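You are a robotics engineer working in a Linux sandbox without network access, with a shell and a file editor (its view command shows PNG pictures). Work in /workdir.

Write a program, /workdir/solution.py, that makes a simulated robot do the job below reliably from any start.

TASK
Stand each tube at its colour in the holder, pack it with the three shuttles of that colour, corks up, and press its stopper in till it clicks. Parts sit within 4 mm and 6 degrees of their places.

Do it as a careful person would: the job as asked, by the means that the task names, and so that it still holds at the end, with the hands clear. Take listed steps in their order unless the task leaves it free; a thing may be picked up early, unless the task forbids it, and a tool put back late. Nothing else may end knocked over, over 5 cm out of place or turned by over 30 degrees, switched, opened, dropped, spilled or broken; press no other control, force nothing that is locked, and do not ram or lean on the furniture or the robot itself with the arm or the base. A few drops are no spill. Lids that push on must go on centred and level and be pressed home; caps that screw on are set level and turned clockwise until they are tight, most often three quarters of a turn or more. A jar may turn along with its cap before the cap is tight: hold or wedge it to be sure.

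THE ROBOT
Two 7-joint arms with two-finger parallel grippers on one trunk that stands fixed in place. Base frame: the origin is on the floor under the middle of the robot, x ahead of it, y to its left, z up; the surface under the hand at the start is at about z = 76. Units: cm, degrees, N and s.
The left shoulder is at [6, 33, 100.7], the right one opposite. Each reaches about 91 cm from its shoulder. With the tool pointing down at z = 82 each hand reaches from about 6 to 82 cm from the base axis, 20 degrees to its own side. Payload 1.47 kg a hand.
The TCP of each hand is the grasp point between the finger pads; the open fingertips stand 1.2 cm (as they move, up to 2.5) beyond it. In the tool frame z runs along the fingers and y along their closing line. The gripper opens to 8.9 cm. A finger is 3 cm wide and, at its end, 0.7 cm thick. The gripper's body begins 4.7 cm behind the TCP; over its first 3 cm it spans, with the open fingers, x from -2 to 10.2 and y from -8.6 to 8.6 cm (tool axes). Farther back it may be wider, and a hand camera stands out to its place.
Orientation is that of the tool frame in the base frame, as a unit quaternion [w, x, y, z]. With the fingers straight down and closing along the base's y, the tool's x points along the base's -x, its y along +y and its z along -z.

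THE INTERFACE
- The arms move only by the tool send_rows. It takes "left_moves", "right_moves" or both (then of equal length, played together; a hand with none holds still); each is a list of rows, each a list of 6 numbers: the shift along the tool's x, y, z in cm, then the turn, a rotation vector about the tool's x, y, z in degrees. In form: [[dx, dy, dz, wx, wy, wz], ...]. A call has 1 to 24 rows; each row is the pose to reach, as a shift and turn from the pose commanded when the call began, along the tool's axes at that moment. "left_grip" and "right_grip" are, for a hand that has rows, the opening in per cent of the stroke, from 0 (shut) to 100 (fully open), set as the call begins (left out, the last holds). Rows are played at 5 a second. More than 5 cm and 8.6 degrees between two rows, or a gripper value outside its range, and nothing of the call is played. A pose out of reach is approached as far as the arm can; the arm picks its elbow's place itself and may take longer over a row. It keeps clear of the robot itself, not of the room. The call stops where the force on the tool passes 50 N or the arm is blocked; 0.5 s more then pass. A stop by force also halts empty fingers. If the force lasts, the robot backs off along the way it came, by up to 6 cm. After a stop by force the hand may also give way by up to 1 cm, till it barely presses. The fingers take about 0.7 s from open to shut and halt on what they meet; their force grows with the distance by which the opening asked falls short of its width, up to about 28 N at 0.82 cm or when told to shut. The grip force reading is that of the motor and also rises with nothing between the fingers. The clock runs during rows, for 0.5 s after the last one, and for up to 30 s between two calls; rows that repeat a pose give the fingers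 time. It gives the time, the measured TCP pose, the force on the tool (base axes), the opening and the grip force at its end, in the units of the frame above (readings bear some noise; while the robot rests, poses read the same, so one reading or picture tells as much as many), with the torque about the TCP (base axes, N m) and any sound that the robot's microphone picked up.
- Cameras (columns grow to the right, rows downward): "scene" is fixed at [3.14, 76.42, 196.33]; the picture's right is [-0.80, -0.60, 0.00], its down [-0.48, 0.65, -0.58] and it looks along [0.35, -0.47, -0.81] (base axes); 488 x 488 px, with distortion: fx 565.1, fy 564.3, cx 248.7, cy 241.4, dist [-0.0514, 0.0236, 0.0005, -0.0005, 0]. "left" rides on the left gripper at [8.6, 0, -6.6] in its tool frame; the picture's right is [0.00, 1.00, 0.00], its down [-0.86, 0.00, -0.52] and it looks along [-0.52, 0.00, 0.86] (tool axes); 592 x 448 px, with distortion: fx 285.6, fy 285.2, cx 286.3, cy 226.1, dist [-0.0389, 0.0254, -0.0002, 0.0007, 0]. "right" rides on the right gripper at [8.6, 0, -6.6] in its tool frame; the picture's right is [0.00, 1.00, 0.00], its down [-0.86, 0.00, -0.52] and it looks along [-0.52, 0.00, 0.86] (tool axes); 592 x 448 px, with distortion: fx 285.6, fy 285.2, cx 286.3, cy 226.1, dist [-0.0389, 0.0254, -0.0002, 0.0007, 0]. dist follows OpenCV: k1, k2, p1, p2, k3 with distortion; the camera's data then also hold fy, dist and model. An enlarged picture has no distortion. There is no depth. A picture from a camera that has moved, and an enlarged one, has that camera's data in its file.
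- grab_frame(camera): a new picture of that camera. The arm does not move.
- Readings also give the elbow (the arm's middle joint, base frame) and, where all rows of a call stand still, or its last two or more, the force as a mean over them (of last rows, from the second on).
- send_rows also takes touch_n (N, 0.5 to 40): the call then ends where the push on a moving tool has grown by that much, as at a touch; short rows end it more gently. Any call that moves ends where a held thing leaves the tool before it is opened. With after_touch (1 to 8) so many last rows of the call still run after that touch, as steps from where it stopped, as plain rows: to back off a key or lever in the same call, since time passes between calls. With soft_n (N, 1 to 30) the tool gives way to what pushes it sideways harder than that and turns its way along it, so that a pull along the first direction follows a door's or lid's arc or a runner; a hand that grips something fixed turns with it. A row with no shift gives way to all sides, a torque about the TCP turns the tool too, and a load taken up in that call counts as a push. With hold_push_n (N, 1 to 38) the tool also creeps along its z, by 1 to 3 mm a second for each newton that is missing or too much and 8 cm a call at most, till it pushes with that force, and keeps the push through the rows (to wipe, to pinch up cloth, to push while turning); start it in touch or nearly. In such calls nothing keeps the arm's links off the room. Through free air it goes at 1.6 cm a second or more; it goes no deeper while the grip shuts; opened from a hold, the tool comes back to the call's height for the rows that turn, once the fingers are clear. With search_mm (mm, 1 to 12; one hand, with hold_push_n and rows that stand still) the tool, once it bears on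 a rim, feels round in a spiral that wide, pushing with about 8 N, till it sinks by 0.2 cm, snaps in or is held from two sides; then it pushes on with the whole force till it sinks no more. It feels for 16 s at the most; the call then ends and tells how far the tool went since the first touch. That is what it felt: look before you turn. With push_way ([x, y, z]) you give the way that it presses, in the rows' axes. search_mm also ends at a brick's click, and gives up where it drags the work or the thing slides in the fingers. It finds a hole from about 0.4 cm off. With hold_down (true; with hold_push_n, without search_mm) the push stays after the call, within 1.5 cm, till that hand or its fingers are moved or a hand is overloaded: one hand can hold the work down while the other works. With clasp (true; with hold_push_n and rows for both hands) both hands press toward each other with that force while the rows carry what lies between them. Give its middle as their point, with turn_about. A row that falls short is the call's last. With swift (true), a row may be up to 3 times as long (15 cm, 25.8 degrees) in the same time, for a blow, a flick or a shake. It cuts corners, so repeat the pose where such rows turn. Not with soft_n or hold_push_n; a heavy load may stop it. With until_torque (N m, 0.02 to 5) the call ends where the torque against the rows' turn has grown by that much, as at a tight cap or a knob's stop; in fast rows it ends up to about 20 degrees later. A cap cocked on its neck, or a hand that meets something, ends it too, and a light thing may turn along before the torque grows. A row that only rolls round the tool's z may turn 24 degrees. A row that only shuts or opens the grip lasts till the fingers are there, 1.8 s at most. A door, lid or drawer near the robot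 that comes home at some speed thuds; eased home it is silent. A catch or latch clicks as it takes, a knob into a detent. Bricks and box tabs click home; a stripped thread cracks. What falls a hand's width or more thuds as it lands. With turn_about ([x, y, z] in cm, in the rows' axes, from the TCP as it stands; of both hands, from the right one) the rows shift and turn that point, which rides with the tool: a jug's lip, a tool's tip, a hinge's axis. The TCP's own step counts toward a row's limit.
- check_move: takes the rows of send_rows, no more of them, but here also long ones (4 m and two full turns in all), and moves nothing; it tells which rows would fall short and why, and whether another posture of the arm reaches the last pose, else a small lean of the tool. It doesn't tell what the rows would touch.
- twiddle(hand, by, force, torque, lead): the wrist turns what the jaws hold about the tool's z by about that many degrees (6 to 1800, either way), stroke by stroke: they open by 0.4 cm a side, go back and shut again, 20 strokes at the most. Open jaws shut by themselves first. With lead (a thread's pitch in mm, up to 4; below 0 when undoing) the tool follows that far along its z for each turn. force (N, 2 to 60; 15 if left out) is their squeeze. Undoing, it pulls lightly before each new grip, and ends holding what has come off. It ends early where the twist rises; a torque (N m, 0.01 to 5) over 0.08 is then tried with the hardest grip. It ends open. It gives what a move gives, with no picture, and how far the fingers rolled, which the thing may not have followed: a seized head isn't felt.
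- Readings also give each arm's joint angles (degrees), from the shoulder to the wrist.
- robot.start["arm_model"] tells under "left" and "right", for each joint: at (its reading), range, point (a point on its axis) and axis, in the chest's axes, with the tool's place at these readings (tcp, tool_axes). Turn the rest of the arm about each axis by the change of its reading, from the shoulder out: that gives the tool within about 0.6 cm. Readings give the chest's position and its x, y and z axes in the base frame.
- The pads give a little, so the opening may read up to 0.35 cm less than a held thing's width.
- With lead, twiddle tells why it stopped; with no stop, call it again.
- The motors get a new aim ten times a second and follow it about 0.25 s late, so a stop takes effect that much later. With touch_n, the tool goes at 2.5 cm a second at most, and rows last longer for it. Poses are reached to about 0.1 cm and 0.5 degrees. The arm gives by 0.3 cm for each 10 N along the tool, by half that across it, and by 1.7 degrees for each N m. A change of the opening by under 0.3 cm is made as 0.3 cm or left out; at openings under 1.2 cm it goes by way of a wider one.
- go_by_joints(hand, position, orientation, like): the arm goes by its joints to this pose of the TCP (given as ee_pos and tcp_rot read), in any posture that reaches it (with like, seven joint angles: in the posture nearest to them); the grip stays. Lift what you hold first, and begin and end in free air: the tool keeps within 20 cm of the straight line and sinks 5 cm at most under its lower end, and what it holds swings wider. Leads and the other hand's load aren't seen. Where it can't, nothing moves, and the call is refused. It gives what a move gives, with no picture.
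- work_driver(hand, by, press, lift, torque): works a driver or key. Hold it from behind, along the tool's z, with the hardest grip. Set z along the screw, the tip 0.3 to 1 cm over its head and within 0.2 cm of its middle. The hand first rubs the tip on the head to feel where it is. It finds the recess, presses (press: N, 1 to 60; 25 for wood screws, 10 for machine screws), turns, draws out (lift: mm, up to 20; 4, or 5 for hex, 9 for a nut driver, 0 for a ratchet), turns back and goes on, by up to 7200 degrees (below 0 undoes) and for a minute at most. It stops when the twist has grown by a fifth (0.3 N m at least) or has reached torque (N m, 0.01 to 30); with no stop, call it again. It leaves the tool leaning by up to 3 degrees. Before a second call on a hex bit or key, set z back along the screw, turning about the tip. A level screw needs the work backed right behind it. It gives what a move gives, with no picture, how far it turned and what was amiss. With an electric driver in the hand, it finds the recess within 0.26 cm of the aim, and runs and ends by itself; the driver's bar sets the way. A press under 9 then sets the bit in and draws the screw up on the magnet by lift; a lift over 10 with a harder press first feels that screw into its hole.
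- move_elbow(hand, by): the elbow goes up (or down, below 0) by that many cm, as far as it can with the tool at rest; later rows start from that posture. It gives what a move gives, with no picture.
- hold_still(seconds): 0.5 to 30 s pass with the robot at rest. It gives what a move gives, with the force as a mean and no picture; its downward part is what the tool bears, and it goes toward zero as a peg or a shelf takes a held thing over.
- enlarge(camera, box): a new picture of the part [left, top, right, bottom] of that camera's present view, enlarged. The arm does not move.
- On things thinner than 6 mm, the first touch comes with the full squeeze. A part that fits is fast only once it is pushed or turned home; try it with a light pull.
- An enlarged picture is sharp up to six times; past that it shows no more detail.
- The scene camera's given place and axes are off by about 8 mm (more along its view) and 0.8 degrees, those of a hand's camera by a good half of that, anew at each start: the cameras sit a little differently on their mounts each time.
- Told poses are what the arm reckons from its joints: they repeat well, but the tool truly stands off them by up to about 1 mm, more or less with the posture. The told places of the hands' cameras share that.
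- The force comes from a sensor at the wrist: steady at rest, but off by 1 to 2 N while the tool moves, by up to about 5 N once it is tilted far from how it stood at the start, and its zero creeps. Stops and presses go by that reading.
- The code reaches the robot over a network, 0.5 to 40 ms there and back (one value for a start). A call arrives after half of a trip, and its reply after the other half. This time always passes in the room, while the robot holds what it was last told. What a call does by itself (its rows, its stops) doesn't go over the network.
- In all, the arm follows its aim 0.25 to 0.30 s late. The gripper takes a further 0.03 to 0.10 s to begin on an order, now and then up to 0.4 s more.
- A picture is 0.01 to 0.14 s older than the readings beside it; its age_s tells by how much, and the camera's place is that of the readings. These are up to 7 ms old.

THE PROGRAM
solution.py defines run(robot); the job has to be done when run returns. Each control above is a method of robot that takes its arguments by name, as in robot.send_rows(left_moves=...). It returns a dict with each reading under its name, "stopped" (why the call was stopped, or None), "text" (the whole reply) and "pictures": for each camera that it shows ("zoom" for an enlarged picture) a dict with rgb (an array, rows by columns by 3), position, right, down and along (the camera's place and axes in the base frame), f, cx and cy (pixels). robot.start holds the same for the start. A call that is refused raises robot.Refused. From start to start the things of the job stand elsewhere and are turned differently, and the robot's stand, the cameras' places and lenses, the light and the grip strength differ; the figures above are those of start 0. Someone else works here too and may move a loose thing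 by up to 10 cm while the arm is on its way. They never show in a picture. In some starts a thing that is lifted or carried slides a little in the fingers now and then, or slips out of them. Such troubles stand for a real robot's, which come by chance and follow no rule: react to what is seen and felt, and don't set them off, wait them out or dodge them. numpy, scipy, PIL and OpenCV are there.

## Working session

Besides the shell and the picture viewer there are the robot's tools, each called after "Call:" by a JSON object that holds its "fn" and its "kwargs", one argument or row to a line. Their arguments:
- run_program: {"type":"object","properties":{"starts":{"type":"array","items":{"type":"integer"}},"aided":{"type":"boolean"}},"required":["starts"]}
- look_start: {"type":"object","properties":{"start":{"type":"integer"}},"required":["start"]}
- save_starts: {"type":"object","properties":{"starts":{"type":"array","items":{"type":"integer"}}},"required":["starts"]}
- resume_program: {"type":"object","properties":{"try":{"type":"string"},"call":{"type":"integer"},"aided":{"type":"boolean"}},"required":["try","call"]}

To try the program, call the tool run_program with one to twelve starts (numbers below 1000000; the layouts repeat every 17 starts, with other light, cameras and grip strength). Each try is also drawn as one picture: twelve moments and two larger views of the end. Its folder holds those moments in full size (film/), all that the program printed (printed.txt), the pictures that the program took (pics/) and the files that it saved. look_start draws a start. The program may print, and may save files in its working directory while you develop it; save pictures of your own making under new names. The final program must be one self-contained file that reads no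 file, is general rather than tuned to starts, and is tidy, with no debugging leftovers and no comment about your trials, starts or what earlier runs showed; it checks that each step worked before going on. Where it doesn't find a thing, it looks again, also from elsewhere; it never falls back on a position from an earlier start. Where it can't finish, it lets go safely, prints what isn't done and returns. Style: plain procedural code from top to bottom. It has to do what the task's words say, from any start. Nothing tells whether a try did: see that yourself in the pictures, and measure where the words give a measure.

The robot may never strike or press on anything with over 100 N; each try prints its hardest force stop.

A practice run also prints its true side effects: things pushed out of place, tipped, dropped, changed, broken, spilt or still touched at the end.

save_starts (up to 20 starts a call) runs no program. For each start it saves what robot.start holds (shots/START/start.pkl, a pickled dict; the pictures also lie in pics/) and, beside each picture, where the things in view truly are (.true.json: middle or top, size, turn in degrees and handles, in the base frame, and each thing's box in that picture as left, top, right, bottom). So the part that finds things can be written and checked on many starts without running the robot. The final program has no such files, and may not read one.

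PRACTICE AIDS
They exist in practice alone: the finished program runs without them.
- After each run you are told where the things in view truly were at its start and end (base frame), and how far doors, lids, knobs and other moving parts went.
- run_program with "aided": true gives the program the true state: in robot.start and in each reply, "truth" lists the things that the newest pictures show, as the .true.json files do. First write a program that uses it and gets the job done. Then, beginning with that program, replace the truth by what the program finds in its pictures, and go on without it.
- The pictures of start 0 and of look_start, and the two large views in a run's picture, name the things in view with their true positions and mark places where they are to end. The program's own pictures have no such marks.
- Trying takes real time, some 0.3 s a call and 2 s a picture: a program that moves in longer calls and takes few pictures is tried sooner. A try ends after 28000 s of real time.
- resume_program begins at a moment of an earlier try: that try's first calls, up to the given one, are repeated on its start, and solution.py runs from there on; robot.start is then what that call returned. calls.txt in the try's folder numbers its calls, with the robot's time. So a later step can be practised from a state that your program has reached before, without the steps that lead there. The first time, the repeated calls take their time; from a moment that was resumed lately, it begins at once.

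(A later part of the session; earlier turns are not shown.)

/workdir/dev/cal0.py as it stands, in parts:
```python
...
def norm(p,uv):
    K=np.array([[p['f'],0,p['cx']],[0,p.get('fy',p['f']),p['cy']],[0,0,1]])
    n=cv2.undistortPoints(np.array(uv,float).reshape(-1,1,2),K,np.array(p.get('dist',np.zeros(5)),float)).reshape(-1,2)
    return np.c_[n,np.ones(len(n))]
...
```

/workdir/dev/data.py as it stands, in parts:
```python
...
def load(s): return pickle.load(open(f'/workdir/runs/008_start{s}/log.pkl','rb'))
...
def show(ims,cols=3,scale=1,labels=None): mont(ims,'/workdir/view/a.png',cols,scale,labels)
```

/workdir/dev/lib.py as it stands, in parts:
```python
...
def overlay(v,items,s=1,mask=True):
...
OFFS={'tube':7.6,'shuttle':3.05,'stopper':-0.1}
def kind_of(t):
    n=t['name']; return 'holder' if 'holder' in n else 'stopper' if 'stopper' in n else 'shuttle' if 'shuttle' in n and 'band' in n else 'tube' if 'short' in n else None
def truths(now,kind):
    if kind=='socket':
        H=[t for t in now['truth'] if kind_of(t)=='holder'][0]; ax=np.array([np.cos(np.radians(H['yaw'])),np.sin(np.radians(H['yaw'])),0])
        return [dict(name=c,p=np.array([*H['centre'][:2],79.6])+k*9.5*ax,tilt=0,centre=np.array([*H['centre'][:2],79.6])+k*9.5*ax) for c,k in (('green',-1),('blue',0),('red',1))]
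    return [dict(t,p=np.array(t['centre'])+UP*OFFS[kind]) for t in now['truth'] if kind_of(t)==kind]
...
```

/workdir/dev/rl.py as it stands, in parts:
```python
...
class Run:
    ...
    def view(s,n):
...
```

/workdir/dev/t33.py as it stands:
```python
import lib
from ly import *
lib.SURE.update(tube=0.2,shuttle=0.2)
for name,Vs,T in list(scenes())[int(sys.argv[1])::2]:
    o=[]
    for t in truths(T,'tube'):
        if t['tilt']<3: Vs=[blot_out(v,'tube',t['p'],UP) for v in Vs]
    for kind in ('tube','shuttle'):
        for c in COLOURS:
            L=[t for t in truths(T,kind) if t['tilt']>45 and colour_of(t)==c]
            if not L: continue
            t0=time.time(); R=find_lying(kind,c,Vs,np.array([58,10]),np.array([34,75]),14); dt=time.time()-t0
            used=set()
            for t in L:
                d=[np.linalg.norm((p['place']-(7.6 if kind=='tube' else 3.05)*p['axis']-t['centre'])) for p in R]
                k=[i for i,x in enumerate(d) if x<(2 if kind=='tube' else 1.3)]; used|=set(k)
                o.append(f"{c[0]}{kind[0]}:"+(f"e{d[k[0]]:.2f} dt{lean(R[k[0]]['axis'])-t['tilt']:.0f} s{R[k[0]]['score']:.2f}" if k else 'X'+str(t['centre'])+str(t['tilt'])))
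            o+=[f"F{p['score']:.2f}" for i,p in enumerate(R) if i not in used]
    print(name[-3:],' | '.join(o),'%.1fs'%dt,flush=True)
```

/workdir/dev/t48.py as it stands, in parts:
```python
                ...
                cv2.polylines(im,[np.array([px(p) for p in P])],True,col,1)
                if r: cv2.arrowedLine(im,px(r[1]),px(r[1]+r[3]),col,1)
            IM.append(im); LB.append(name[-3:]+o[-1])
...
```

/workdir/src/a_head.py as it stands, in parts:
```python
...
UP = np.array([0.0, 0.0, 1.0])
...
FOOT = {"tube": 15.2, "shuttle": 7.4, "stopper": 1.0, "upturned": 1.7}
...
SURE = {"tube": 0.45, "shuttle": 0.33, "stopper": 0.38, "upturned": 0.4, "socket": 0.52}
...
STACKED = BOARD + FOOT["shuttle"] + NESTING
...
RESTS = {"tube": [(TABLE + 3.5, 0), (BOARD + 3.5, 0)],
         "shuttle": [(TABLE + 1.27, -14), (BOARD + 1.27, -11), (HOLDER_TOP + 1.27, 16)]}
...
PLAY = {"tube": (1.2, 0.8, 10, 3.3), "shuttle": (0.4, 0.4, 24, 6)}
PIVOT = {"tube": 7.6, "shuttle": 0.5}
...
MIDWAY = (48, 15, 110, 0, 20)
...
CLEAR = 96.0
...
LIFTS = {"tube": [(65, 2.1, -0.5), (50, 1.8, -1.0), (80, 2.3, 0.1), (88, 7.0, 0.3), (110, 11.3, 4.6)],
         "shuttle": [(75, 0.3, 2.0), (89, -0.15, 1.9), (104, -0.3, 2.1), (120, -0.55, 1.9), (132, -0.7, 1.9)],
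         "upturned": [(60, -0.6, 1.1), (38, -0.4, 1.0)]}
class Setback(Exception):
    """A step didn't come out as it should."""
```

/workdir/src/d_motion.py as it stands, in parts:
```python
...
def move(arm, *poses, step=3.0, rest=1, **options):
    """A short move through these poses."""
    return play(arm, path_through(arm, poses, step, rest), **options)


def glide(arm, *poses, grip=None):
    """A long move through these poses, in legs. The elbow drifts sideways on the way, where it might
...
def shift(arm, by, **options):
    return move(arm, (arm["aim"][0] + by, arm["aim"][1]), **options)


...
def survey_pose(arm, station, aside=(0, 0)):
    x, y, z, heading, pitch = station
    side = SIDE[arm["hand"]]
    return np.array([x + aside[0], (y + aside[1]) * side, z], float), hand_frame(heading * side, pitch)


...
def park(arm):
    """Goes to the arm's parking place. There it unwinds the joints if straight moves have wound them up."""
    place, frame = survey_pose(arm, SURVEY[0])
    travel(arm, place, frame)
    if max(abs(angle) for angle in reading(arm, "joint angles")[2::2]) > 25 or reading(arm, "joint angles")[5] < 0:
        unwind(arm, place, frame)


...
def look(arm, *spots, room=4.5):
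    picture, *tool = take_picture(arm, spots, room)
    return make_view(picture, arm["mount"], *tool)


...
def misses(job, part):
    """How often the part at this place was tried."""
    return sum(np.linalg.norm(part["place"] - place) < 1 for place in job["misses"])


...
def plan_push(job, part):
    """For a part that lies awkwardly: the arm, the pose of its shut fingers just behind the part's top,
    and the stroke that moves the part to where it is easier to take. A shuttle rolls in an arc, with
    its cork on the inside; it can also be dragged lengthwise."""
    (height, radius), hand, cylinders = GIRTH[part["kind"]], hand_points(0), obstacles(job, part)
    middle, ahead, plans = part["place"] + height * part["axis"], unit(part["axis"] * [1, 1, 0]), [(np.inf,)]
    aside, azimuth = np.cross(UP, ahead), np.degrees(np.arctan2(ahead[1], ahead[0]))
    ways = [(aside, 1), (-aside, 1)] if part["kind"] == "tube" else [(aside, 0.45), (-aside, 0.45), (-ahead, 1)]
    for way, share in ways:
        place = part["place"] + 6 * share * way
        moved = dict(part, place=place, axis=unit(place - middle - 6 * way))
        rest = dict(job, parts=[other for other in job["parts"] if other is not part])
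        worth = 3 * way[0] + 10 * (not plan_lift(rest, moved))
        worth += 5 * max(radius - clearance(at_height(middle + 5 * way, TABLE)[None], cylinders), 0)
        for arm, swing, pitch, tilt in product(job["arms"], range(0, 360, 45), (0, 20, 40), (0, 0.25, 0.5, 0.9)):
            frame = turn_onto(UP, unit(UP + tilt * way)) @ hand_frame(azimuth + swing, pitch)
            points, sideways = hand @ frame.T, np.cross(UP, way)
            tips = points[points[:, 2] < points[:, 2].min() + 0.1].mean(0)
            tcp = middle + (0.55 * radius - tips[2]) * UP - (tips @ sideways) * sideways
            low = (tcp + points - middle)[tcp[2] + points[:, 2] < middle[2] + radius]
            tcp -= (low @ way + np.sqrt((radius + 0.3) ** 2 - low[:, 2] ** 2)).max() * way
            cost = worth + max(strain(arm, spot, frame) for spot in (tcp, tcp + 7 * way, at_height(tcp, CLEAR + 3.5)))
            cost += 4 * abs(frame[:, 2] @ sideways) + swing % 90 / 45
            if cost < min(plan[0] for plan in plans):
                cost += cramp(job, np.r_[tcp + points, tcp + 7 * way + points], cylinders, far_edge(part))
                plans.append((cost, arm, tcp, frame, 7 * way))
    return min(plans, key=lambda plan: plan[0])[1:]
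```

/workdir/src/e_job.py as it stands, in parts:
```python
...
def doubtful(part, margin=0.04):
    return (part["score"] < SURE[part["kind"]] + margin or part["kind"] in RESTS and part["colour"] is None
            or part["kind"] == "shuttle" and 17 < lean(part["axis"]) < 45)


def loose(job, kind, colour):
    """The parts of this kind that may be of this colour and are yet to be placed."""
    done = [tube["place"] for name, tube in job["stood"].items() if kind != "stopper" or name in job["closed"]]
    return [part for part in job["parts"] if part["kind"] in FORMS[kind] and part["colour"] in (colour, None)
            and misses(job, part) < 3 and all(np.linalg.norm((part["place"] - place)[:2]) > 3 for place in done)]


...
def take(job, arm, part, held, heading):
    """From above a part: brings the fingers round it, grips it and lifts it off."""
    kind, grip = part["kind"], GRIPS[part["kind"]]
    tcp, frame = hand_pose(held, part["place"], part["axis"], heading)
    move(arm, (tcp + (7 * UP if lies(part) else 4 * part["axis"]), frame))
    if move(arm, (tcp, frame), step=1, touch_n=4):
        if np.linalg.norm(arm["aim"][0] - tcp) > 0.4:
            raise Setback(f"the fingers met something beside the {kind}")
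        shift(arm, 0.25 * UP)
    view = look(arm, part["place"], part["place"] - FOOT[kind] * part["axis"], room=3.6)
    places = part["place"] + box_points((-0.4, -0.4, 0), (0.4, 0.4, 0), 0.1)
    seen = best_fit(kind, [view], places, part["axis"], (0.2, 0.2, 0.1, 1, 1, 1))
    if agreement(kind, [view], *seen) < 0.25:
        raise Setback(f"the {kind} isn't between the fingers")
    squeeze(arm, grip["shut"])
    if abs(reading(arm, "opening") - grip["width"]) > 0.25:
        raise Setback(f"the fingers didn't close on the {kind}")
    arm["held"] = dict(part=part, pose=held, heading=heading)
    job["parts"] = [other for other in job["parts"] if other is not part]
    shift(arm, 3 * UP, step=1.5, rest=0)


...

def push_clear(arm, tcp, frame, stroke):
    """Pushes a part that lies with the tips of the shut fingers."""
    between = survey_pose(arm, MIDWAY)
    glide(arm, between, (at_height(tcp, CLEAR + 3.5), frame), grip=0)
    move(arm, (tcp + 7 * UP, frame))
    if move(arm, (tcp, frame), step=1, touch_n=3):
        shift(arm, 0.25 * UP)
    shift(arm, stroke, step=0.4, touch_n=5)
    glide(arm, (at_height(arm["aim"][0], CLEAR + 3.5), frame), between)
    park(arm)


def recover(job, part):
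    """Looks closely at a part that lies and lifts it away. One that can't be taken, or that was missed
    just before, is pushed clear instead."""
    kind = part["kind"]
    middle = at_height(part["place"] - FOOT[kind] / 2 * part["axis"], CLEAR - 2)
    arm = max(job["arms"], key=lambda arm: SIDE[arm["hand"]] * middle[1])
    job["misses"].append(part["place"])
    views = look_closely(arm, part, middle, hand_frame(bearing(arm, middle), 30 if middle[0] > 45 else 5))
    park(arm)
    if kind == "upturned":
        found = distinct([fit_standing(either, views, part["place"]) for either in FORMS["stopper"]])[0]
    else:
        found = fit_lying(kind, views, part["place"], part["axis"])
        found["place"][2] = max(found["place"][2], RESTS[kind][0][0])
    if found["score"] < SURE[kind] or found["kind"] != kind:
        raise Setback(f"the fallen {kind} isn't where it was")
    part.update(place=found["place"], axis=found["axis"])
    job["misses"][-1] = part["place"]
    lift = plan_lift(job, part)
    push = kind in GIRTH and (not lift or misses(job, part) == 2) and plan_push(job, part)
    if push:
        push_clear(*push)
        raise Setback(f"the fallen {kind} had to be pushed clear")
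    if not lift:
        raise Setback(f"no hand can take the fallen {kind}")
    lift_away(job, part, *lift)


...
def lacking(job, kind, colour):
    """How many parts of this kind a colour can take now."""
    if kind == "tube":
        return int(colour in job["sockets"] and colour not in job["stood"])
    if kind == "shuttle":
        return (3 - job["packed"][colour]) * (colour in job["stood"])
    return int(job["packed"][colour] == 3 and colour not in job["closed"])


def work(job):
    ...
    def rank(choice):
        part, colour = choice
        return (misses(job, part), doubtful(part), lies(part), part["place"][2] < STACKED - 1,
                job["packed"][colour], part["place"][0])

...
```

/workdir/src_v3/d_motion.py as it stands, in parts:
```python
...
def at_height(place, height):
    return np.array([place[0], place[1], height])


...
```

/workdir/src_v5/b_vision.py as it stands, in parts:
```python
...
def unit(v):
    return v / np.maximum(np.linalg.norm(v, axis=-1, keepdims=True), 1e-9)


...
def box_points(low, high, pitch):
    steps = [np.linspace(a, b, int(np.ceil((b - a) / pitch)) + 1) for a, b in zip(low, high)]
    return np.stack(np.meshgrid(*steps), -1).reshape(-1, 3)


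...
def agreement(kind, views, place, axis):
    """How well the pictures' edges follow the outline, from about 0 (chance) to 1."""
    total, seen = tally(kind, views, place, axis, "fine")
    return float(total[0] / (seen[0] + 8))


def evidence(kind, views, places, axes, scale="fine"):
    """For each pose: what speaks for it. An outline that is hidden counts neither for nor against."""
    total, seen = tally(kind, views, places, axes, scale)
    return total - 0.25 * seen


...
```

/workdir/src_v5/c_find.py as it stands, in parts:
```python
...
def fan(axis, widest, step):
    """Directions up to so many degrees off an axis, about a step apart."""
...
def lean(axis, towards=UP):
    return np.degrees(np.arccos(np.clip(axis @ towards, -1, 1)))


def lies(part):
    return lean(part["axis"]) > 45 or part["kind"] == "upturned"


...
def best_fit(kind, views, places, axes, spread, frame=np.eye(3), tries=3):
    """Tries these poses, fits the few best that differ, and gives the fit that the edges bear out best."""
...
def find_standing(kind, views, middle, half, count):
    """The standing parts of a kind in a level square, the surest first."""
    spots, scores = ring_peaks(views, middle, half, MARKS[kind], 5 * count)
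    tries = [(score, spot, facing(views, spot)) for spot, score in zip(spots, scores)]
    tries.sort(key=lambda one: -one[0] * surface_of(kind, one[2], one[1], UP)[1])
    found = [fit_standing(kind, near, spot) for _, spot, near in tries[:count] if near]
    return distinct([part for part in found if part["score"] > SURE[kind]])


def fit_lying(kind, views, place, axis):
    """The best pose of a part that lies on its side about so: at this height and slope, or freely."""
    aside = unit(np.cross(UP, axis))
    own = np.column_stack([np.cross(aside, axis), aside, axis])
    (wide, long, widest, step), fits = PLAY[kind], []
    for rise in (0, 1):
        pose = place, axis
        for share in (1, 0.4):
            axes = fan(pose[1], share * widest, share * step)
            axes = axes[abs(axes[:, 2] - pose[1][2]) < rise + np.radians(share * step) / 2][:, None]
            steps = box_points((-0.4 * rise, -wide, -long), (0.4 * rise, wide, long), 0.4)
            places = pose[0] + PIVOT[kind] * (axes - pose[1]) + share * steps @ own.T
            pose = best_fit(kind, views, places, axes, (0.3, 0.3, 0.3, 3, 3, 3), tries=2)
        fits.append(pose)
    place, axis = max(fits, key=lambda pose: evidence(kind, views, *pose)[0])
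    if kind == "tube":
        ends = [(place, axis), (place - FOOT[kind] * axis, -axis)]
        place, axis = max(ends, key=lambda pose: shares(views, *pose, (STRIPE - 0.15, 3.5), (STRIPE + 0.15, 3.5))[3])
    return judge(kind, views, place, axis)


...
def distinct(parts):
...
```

View /workdir/view/a.png

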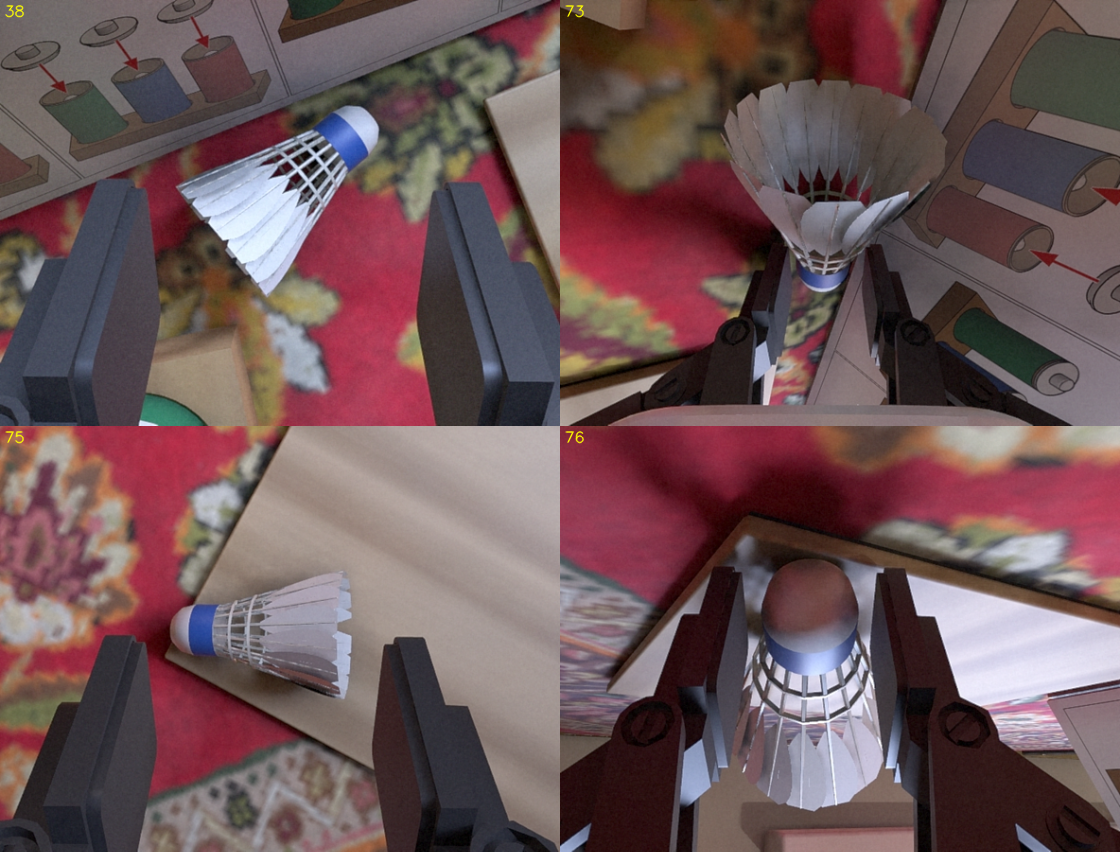

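```bash
cd /workdir/dev; cat > t50.py <<'E'
from rl import *
import re
for d in sorted(glob.glob('/workdir/runs/01[89]_*')+glob.glob('/workdir/runs/02[0-9]_*')):
    try: L=pickle.load(open(d+'/log.pkl','rb'))['log']
    except Exception: continue
    P={int(a):b for a,b in re.findall(r"\[(\d+) t\d+ p\d+\] plan_lift -> \[\w+, (\[.*?\] p\S+)",open(d+'/out.txt').read())}
    for i,l in enumerate(L):
        if 'now' in l and l['stack'][-4:-2]==['take','squeeze'] and ('lift_fallen' in l['stack'] or 'lift_away' in l['stack']):
            h='left' if 'left_moves' in l['kw'] else 'right'
            if l['now'][h+'_opening']<5: print(d[-12:],l['call'],P[max(k for k in P if k<l['call'])],l['now'][h+'_opening'],l['now'][h+'_gripper_force'],l['now'][h+'_contact_force'])
E
python3 t50.py
```

```text
019_start160 569 [0.3 0.  1.5] p-104.0 2.52 17.6 [-0.7, 0.3, -0.4]
019_start160 613 [-0.15  0.    1.9 ] p89.0 2.48 18.6 [0.3, -0.5, 0.8]
019_start160 684 [-0.15  0.    1.9 ] p89.0 2.55 16.4 [-0.6, 0.0, 0.1]
019_start161 672 [-0.15  0.    1.9 ] p89.0 2.56 18.2 [-0.1, -0.3, 0.3]
019_start161 739 [-0.15  0.    1.9 ] p89.0 2.72 15.8 [0.4, -0.2, 0.2]
020_start164 598 [-0.15  0.    1.9 ] p89.0 2.55 18.4 [0.1, 0.0, 0.2]
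020_start164 762 [-0.15  0.    1.9 ] p89.0 2.55 18.3 [-0.1, 0.1, 0.7]
020_start165 701 [0.3 0.  1.5] p-104.0 2.52 18.2 [0.6, -0.2, 0.1]
020_start165 734 [-0.15  0.    1.9 ] p89.0 2.6 17.8 [0.5, -0.4, 0.4]
020_start167 623 [-0.15  0.    1.9 ] p89.0 2.56 18.8 [0.0, 0.5, -0.2]
028_start177 544 [-0.15  0.    1.9 ] p89.0 2.55 16.6 [-0.9, 0.0, 0.0]
029_start170 366 [0.3 0.  2.1] p-104.0 2.52 16.1 [-0.7, -0.3, 0.0]
029_start170 407 [0.3 0.  2. ] p75.0 2.92 25.0 [-0.8, -0.1, 0.3]
```

```bash
cd /workdir; python3 - <<'E'
p='src/a_head.py'; s=open(p).read()
s=s.replace("[(75, 0.3, 2.0), (89, -0.15, 1.9),","[(89, -0.2, 1.9),")
open(p,'w').write(s)
p='src/d_motion.py'; s=open(p).read()
s=s.replace('''    and the stroke that moves the part to where it is easier to take. A shuttle rolls in an arc, with
    its cork on the inside; it can also be dragged lengthwise."""''','''    and the way that leads to where it is easier to take. A shuttle rolls in an arc, with its cork on
    the inside; it can also be dragged lengthwise."""''').replace("plans.append((cost, arm, tcp, frame, 7 * way))","plans.append((cost, arm, tcp, frame, way))")
open(p,'w').write(s)
p='src/e_job.py'; s=open(p).read()
s=s.replace('''def push_clear(arm, tcp, frame, stroke):
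    """Pushes a part that lies with the tips of the shut fingers."""
    between = survey_pose(arm, MIDWAY)
''','''def push_clear(part, arm, tcp, frame, way):
    """Pushes a part that lies with the tips of the shut fingers. They rise a little with each short
    stroke, as its surface does when it rolls."""
    between, stroke = survey_pose(arm, MIDWAY), 1.45 * way + 0.62 * UP * (abs(way @ part["axis"]) < 0.5)
''').replace('''    shift(arm, stroke, step=0.4, touch_n=5)
''','''    strokes = [(arm["aim"][0] + 0.7 * k * way + out * stroke, frame) for k in range(10) for out in (0, 1)]
    move(arm, *strokes, rest=0, touch_n=7)
''').replace("push_clear(*push)","push_clear(part, *push)").replace("misses(job, part) < 3","misses(job, part) < 4")
s=s.replace('''        return (misses(job, part), doubtful(part), lies(part), part["place"][2] < STACKED - 1,''','''        return (misses(job, part) + 1.5 * doubtful(part), lies(part), part["place"][2] < STACKED - 1,''')
open(p,'w').write(s)
p='src/c_find.py'; s=open(p).read()
s=s.replace('''    return distinct([part for part in found if part["score"] > SURE[kind]])


def fit_lying''','''    return distinct([part for part in found if part["score"] > SURE[kind]
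                     and (kind != "shuttle" or part["colour"] or lean(part["axis"]) < 9)])


def fit_lying''')
open(p,'w').write(s)
s=open('dev/t48.py').read().replace("px(r[1]+r[3])","px(r[1]+7*r[3])").replace("r[3]/8","r[3]*0.85"); open('dev/t48.py','w').write(s)
E
cd dev; python3 t48.py; python3 state.py 028_start170 020_start162 020_start163
```

```text
150 [67. 12. 78.] 230 ['roll6l', 'roll6l', 'roll6l', 'roll6l']
154 [ 74. -10.  78.] 116 ['roll6r', 'roll6r', 'lift']
154 [ 74. -10.  78.] 122 ['roll6r', 'roll6r', 'lift']
154 [ 68. -10.  78.] 141 ['roll6r', 'lift']
154 [ 68. -10.  78.] 82 ['roll6r', 'lift']
155 [ 77. -15.  78.] 163 ['roll6r', 'lift']
155 [ 77. -15.  78.] 287 ['roll6r', 'roll6r', 'STUCK']
155 [ 77. -15.  78.] 83 ['roll5r', 'roll6r', 'roll6r', 'lift']
155 [55. -6. 78.] 33 ['roll6l', 'lift']
162 [75.  2. 78.] 24 ['roll6l', 'lift']
162 [75.  2. 78.] 304 ['roll6l', 'lift']
162 [75.  2. 78.] 24 ['roll6l', 'lift']
138
1451 ../solution.py
028_start170 853 1305.2 s send_rows {'red': 3, 'green': 3, 'blue': 2} ['red', 'green', 'blue'] set()
020_start162 760 1153.6 s send_rows {'red': 3, 'green': 2, 'blue': 2} ['red', 'green', 'blue'] set()
020_start163 898 1354.9 s send_rows {'red': 3, 'green': 2, 'blue': 2} ['red', 'green', 'blue'] set()
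```

Call:
{"fn": "resume_program", "kwargs": {
  "try": "028_start170",
  "call": 520,
  "aided": true
}}

```text
start 170: the program ran to its end; ended at 1543 s after 542 calls; force stops 0; side effects: none; picture: runs/030_start170/film.png
truly, at the start (base frame, cm): tube holder middle [54.4, 13.9, 77.8], turned 166.0 degrees; short green tube middle [58.8, 31.8, 84.4], turned -88.0 degrees; green-band shuttle middle [51.8, -11.8, 81.1], turned 86.0 degrees; green-band shuttle middle [58.6, -27.8, 81.1], turned 86.0 degrees; green-band shuttle middle [66.9, -20.5, 81.1], turned 86.0 degrees; short blue tube middle [58.2, 54.5, 84.4], turned 178.0 degrees; blue-band shuttle middle [51.3, -19.6, 81.1], turned 86.0 degrees; blue-band shuttle middle [59.6, -12.2, 81.1], turned 86.0 degrees; blue-band shuttle middle [66.6, -30.1, 81.1], turned 99.0 degrees; short red tube middle [58.5, 41.3, 84.4], turned -88.0 degrees; red-band shuttle middle [46.0, -30.1, 80.8], turned 112.0 degrees; red-band shuttle middle [59.1, -20.0, 81.1], turned 86.0 degrees; red-band shuttle middle [67.4, -12.7, 81.1], turned 86.0 degrees; white tube stopper middle [46.1, 55.5, 77.9], turned 176.0 degrees; white tube stopper middle [49.8, 41.0, 78.0], turned 92.0 degrees; white tube stopper middle [47.0, 28.3, 78.0], turned -107.0 degrees
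truly, at the end (base frame, cm): tube holder middle [54.4, 13.9, 77.8], turned 166.0 degrees; short green tube middle [63.6, 11.7, 84.8], turned -106.0 degrees; green-band shuttle middle [63.7, 11.6, 84.4], turned 142.0 degrees; green-band shuttle middle [63.6, 11.7, 86.9], turned 145.0 degrees; short blue tube middle [54.4, 14.0, 84.8], turned 131.0 degrees; blue-band shuttle middle [54.4, 13.8, 81.9], turned 142.0 degrees; blue-band shuttle middle [54.4, 13.8, 86.9], turned -34.0 degrees; blue-band shuttle middle [54.4, 13.8, 84.4], turned 162.0 degrees; short red tube middle [45.2, 16.2, 84.8], turned -147.0 degrees; red-band shuttle middle [45.1, 16.2, 81.9], turned 151.0 degrees; red-band shuttle middle [45.2, 16.2, 84.4], turned 92.0 degrees; red-band shuttle middle [45.2, 16.3, 86.9], turned 96.0 degrees; white tube stopper middle [45.2, 16.2, 92.9], turned 139.0 degrees; white tube stopper middle [54.4, 14.0, 92.9], turned 24.0 degrees; white tube stopper middle [63.6, 11.7, 92.9], turned -157.0 degrees; tube board middle [54.2, 41.1, 76.4], turned -88.0 degrees
15
['the fingers met something be', 'the fallen shuttle had to be', "the shuttle isn't between th", 'the fallen shuttle had to be']
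```

```bash
cd /workdir/dev; cat > rec.sh <<'E'
#!/bin/bash
# recovery log of a run
cut -c1-${2:-210} ../runs/$1/out.txt | grep ">> recover\|plan_push\|SETBACK\|STOP\|DROPPED\|plan_lift\|Traceback\|Error" | awk '{k=$1; if ($4=="plan_lift" && k==last) next; last=($4=="plan_lift")?k:""; print}' | sed 's/, M\], <.*//' 
E
chmod +x rec.sh; ./rec.sh 030_start170; python3 - <<'E'
from rl import *
r=Run('030_start170')
for l in r.log:
    if 'now' in l and 'time' in l['now'] and 'push_clear' in l['stack'] and 'glide' not in l['stack'] and 'park' not in l['stack']:
        h='left' if 'left_moves' in l['kw'] else 'right'; print(l['call'],l['now'][h+'_ee_pos'],l['now'][h+'_contact_force'],(l['now']['stopped'] or '')[:30],[(t['centre'],t['tilt']) for t in l['now'].get('truth',[]) if 'blue-band' in t['name'] and t['tilt']>30])
E
```

```text
[46 t781 p12] >> recover <shuttle blue [73.56 -2.78 77.42] lean 99.9 s0.56>
[61 t832 p14] plan_lift -> [right, [0.3 0.  2.1] p-104.0 r0.0, 118.54, [[50.17 -8.27 80.15]
[70 t849 p14] SETBACK the fingers met something beside the shuttle
[113 t895 p24] >> recover <shuttle blue [73.71 -2.65 77.43] lean 99.9 s0.56>
[130 t945 p26] plan_lift -> [right, [0.3 0.  2.1] p-104.0 r0.0, 118.63, [[50.17 -8.27 80.15]
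[130 t945 p26] plan_push -> [left, [75.77  2.9  82.92], M, [-1.   -0.08  0.  ]]
[147 t977 p26] SETBACK the fallen shuttle had to be pushed clear
[187 t1019 p36] >> recover <shuttle blue [72.37 -2.72 77.63] lean 96.4 s0.54>
[203 t1070 p38] plan_lift -> [right, [-0.2  0.   1.9] p89.0 r0.0, -81.44, [[ 66.61 -30.38  85.35]
[213 t1087 p39] SETBACK the shuttle isn't between the fingers
[258 t1135 p49] >> recover <shuttle blue [72.22 -2.83 77.77] lean 95.9 s0.53>
[273 t1186 p51] plan_lift -> [right, [-0.2  0.   1.9] p89.0 r0.0, -81.70, [[ 66.61 -30.38  85.35]
[273 t1186 p51] plan_push -> [right, [75.64  2.75 82.69], M, [-1.    0.06 -0.  ]]
[289 t1218 p51] SETBACK the fallen shuttle had to be pushed clear
[330 t1255 p61] >> recover <shuttle blue [71.54 -2.1  77.37] lean 99.6 s0.52>
[347 t1308 p63] plan_lift -> [right, [-0.2  0.   1.9] p89.0 r0.0, -81.43, [[ 66.61 -30.38  85.35]
139 [75.84, 2.86, 89.87] [0.7, 0.2, 0.5]  [([73.4, 0.3, 77.9], 103)]
140 [75.79, 2.83, 83.01] [-0.3, 0.5, 2.3]  [([73.4, 0.3, 77.9], 103)]
141 [73.68, 2.46, 83.51] [1.2, -0.7, 2.1] stopped in row 8 (left hand):  [([72.2, 0.3, 78.0], 103)]
280 [75.6, 2.75, 89.66] [-0.2, -0.1, -0.2]  [([72.5, 0.3, 77.9], 103)]
281 [75.68, 2.76, 82.49] [-0.4, 0.0, -0.2]  [([72.5, 0.3, 77.9], 103)]
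282 [73.48, 2.77, 82.98] [0.0, -0.4, 1.2] stopped in row 8 (right hand): [([71.6, 0.9, 77.9], 103)]
```

```bash
cd /workdir; python3 - <<'E'
p='src/e_job.py'; s=open(p).read()
a=s.index('def push_clear('); b=s.index('def recover(')
s=s[:a]+'''def push_clear(arm, tcp, frame, way):
    """Pushes a part that lies with the tips of the shut fingers. Where it rolls under them, they
    come down behind it again."""
    between = survey_pose(arm, MIDWAY)
    glide(arm, between, (at_height(tcp, CLEAR + 3.5), frame), grip=0)
    move(arm, (tcp + 7 * UP, frame))
    if move(arm, (tcp, frame), step=1, touch_n=3):
        shift(arm, 0.25 * UP)
    start = arm["aim"][0]
    for _ in range(6):
        if not move(arm, (start + 7 * way, frame), step=0.4, touch_n=3):
            break
        stall = at_height(arm["aim"][0], start[2])
        move(arm, (stall + 0.8 * way + UP, frame), (stall - way + UP, frame), (stall - way, frame), rest=2)
    glide(arm, (at_height(arm["aim"][0], CLEAR + 3.5), frame), between)
    park(arm)


'''+s[b:]
s=s.replace("push_clear(part, *push)","push_clear(*push)")
open(p,'w').write(s)
p='src/d_motion.py'; s=open(p).read()
s=s.replace("(0.55 * radius - tips[2])","(0.45 * radius - tips[2])"); open(p,'w').write(s)
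E
cd dev; cat > t51.py <<'E'
from rl import *
r=Run(sys.argv[1])
for l in r.log:
    if 'now' in l and 'time' in l['now'] and 'push_clear' in l['stack'] and 'glide' not in l['stack'] and 'park' not in l['stack']:
        h='left' if 'left_moves' in l['kw'] else 'right'; print(l['call'],l['now'][h+'_ee_pos'],l['now'][h+'_contact_force'],(l['now']['stopped'] or '')[:18],[(t['centre'],t['tilt']) for t in l['now'].get('truth',[]) if kind_of(t) in('tube','shuttle') and t['tilt']>30])
E
python3 state.py 028_start170 020_start162 020_start163; python3 - <<'E'
from rl import *
r=Run('030_start170'); ims=[]
f=[l for l in r.log if l.get('fn')=='plan_lift']
vs=[r.view(n) for n in (37,38,39)]
print([(t['centre'],t['tilt']) for t in r.shots[39]['now']['truth'] if 'blue-band' in t['name'] and t['tilt']>30])
g=fit_lying('shuttle',vs[:2],np.array([72.37,-2.72,77.63]),unit(np.array([0.1,-1,-0.11]))); print(g)
show([cv2.resize(overlay(v,[('shuttle',g['place'],g['axis'])]),(400,400)) for v in vs],3,1,'abc')
E
```

```text
1455 ../solution.py
028_start170 853 1305.2 s send_rows {'red': 3, 'green': 3, 'blue': 2} ['red', 'green', 'blue'] set()
020_start162 760 1153.6 s send_rows {'red': 3, 'green': 2, 'blue': 2} ['red', 'green', 'blue'] set()
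020_start163 898 1354.9 s send_rows {'red': 3, 'green': 2, 'blue': 2} ['red', 'green', 'blue'] set()
[([72.5, 0.3, 77.9], 103)]
{'kind': 'shuttle', 'place': array([72.53, -2.58, 77.45]), 'axis': array([-0.06, -0.99, -0.15]), 'colour': 'blue', 'score': 0.47318147926890103}
```

View /workdir/view/a.png

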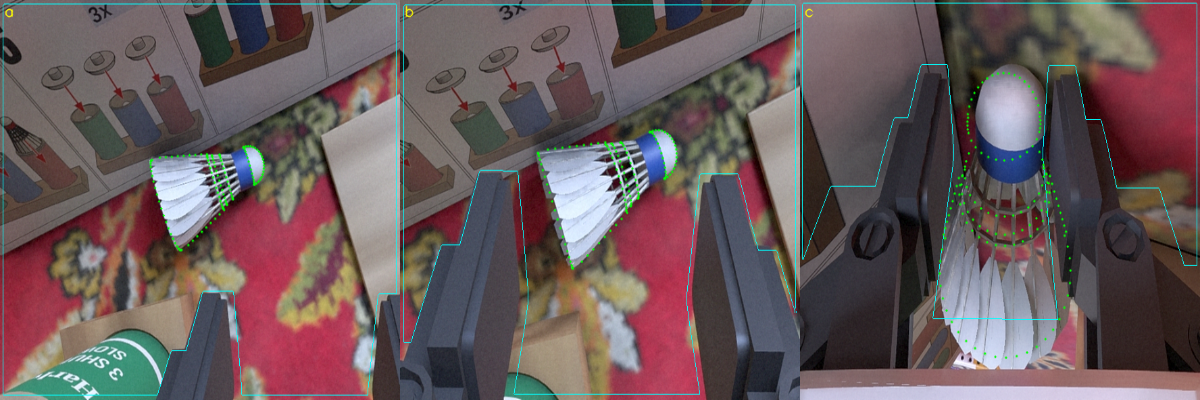

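```bash
cd /workdir; python3 - <<'E'
p='src/c_find.py'; s=open(p).read()
a=s.index("def fit_lying("); b=s.index('    if kind == "tube":\n        ends')
s=s[:a]+'''def fit_lying(kind, views, place, axis):
    """The best pose of a part that lies on its side about so: resting in a usual way, or else freely."""
    ahead, (wide, long, widest, step), fits = unit(axis * [1, 1, 0]), PLAY[kind], []
    own = np.column_stack([UP, np.cross(ahead, UP), ahead])
    usual = [(at_height(place, height), unit(ahead + np.tan(np.radians(slope)) * UP), 0)
             for height, slope in RESTS[kind] if abs(height - place[2]) < 0.7]
    for *pose, free in usual + [(place, axis, 1)]:
        for share in (1, 0.4):
            axes = fan(pose[1], share * widest, share * step)
            axes = axes[abs(axes[:, 2] - pose[1][2]) < free + np.radians(share * step) / 2][:, None]
            steps = box_points((-0.4 * free, -wide, -long), (0.4 * free, wide, long), 0.4)
            places = pose[0] + PIVOT[kind] * (axes - pose[1]) + share * steps @ own.T
            pose = best_fit(kind, views, places, axes, (0.01 + 0.3 * free, 0.3, 0.3, 3, 3, 3), own, 2)
        fits.append((evidence(kind, views, *pose)[0] - 2 * len(views) * free, pose))
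    place, axis = max(fits, key=lambda fit: fit[0])[1]
'''+s[b:]
open(p,'w').write(s)
p='src/e_job.py'; s=open(p).read()
s=s.replace('''    view = look(arm, part["place"], part["place"] - FOOT[kind] * part["axis"], room=3.6)
    places = part["place"] + box_points((-0.4, -0.4, 0), (0.4, 0.4, 0), 0.1)
    seen = best_fit(kind, [view], places, part["axis"], (0.2, 0.2, 0.1, 1, 1, 1))
    if agreement(kind, [view], *seen) < 0.25:
        raise Setback(f"the {kind} isn't between the fingers")
''','''    if not lies(part):
        view = look(arm, part["place"], part["place"] - FOOT[kind] * part["axis"], room=3.6)
        places = part["place"] + box_points((-0.4, -0.4, 0), (0.4, 0.4, 0), 0.1)
        seen = best_fit(kind, [view], places, part["axis"], (0.2, 0.2, 0.1, 1, 1, 1))
        if agreement(kind, [view], *seen) < 0.25:
            raise Setback(f"the {kind} isn't between the fingers")
''')
open(p,'w').write(s)
E
cd dev; cat > t52.py <<'E'
from rl import *
import re
for name in ['019_start160','019_start161','020_start162','020_start163','020_start164','020_start165','020_start167','028_start177','029_start170','030_start170']:
    r=Run(name); ns=[n for n,l in r.shots.items() if 'look_closely' in l['stack'] and ('lift_fallen' in l['stack'] or 'recover' in l['stack'])]
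    txt=open(r.dir+'/out.txt').read(); o=[]
    for n in ns[::2]:
        m=re.findall(r"p%d\] >> (?:lift_fallen|recover) <(\w+) \w+ \[(.*?)\]"%(n-1),txt)
        if not m or m[-1][0]=='upturned': continue
        kind,p=m[-1][0],np.array(m[-1][1].split(),float)
        T=[t for t in truths(r.shots[n+1]['now'],kind) if t['tilt']>45 and np.linalg.norm(t['centre']-p)<9]
        if not T: continue
        t=T[0]; a=unit(p-t['centre']); f=fit_lying(kind,[r.view(n),r.view(n+1)],p,a)
        e=f['place']-OFFS[kind]*f['axis']-t['centre']; o.append(f"{kind[0]} e{np.hypot(*e[:2]):.2f} z{f['place'][2]:.2f}/{t['centre'][2]+OFFS[kind]*np.cos(np.radians(t['tilt'])):.2f} t{lean(f['axis'])-t['tilt']:.0f} s{f['score']:.2f}")
    print(name[-3:],' | '.join(o),flush=True)
E
python3 t52.py; (python3 t33.py 0 & python3 t33.py 1; wait)
```

```text
160 s e0.20 z77.37/77.21 t-1 s0.48 | s e0.14 z77.27/77.21 t0 s0.39 | s e0.22 z78.07/77.96 t-0 s0.46
161 t e0.14 z79.10/79.50 t2 s0.64 | s e0.14 z78.08/77.98 t-1 s0.47 | s e0.22 z78.27/78.01 t-0 s0.43
162 t e0.13 z79.50/79.40 t1 s0.66
163 t e0.16 z78.92/79.40 t0 s0.65
164 s e0.27 z77.27/77.21 t0 s0.45 | s e1.33 z80.86/78.03 t-23 s0.08 | s e0.21 z78.38/78.03 t-2 s0.49
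165 t e0.19 z80.18/80.20 t1 s0.60 | s e0.16 z77.30/77.16 t-0 s0.33 | s e0.13 z78.08/77.96 t-0 s0.49
167 t e0.17 z79.50/79.40 t-0 s0.64 | s e0.06 z77.53/77.16 t-1 s0.51
177 s e0.07 z78.10/77.96 t-1 s0.44
170 s e0.23 z77.65/77.21 t-3 s0.50 | s e0.25 z77.80/77.21 t-0 s0.47 | s e0.29 z77.72/77.21 t-2 s0.53 | s e0.20 z77.86/77.21 t-0 s0.49 | s e0.36 z78.07/78.01 t-0 s0.43
170 s e0.19 z77.52/77.21 t-3 s0.52 | s e0.23 z77.45/77.21 t-4 s0.49 | s e0.38 z77.27/77.21 t0 s0.42 | s e0.37 z77.27/77.21 t0 s0.41 | s e0.33 z77.27/77.21 t-0 s0.44
150 bt:e0.56 dt3 s0.67 | rs:e0.21 dt-2 s0.48 | gs:e0.14 dt1 s0.56 | F0.24 | bs:e0.06 dt-1 s0.55 | F0.30 21.6s
151 rt:e0.07 dt1 s0.60 | gt:e0.10 dt0 s0.59 | bt:e0.12 dt-0 s0.65 | gs:e0.17 dt-1 s0.48 | bs:e0.13 dt0 s0.50 25.9s
152 rs:e0.19 dt0 s0.51 | gs:e0.17 dt-3 s0.52 | gs:e0.10 dt1 s0.34 | F0.26 | F0.24 | bs:e0.09 dt-1 s0.47 | F0.21 23.4s
154 rs:e0.24 dt-0 s0.43 | rs:e0.28 dt-3 s0.29 | gs:e0.36 dt-1 s0.53 | gs:e0.17 dt-1 s0.45 | bs:e0.14 dt-1 s0.48 24.2s
153 gt:e0.25 dt-0 s0.60 | bt:e0.21 dt2 s0.68 | F0.23 | rs:e0.31 dt3 s0.59 | gs:e0.14 dt-2 s0.60 | F0.26 | bs:e0.19 dt-3 s0.55 25.3s
155 rs:e0.26 dt-2 s0.54 | rs:e0.20 dt-1 s0.52 | gs:X[77.3, -15.4, 77.9]104 | bs:e0.30 dt0 s0.49 | bs:e0.15 dt-2 s0.50 25.8s
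156 rt:e0.40 dt-3 s0.63 | gt:e0.47 dt-2 s0.66 | F0.41 | bt:e0.27 dt1 s0.62 | F0.20 | rs:e0.26 dt-2 s0.53 | gs:e0.17 dt-3 s0.51 | bs:e0.36 dt-1 s0.43 24.1s
157 rs:e0.23 dt0 s0.53 | rs:e0.19 dt-0 s0.36 | gs:e0.16 dt-3 s0.56 | bs:e0.25 dt0 s0.48 25.5s
140 gt:e0.34 dt-1 s0.62 33.7s
127 bs:e0.12 dt-0 s0.63 | F0.23 24.4s
```

```bash
cd /workdir; ls; ls src dev; wc -l src/*; cat dev/build.sh
```

```text
__pycache__
dev
pics
runs
shots
solution.py
src
src_v1
src_v2
src_v3
src_v4
src_v5
start0
view
dev:
base0.py
base1.py
build.sh
cal0.py
data.py
ex1.py
ex2.py
ex3.py
ex4.py
ex5.py
geo.py
iksim.py
kin.py
last.sh
lib.py
ly.py
lying.pkl
m0.pkl
m1.pkl
m10.pkl
m11.pkl
m13.pkl
m15.pkl
m2.pkl
m4.pkl
m5.pkl
m6.pkl
m7.pkl
m9.pkl
mock.py
mock2.py
mock3.py
mont.py
o.sh
rec.sh
rl.py
slips.py
state.py
sumr.py
t1.py
t10.py
t11.py
t12.py
t13.py
t14.py
t15.py
t16.py
t17.py
t18.py
t19.py
t2.py
t20.py
t21.py
t22.py
t23.py
t24.py
t25.py
t26.py
t27.py
t28.py
t29.py
t3.py
t30.py
t31.py
t32.py
t33.py
t34.py
t35.py
t36.py
t37.py
t37b.py
t38.py
t39.py
t4.py
t40.py
t41.py
t42.py
t43.py
t44.py
t45.py
t46.py
t47.py
t48.py
t49.py
t5.py
t50.py
t51.py
t52.py
t6.py
t7.py
t8.py
t9.py
x27.pkl
x3.pkl
x_drop.py
x_slip.py
x_state.py

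src:
a_head.py
b_vision.py
c_find.py
d_motion.py
e_job.py
z_dev.py
   89 src/a_head.py
  289 src/b_vision.py
  242 src/c_find.py
  376 src/d_motion.py
  390 src/e_job.py
   54 src/z_dev.py
 1440 total
#!/bin/bash
cd /workdir/src
if [ "$1" = final ]; then cat [a-y]_*.py > ../solution.py; else cat [a-z]_*.py ${1:+../dev/x_$1.py} > ../solution.py; fi
python3 -m py_compile ../solution.py && wc -l ../solution.py
```

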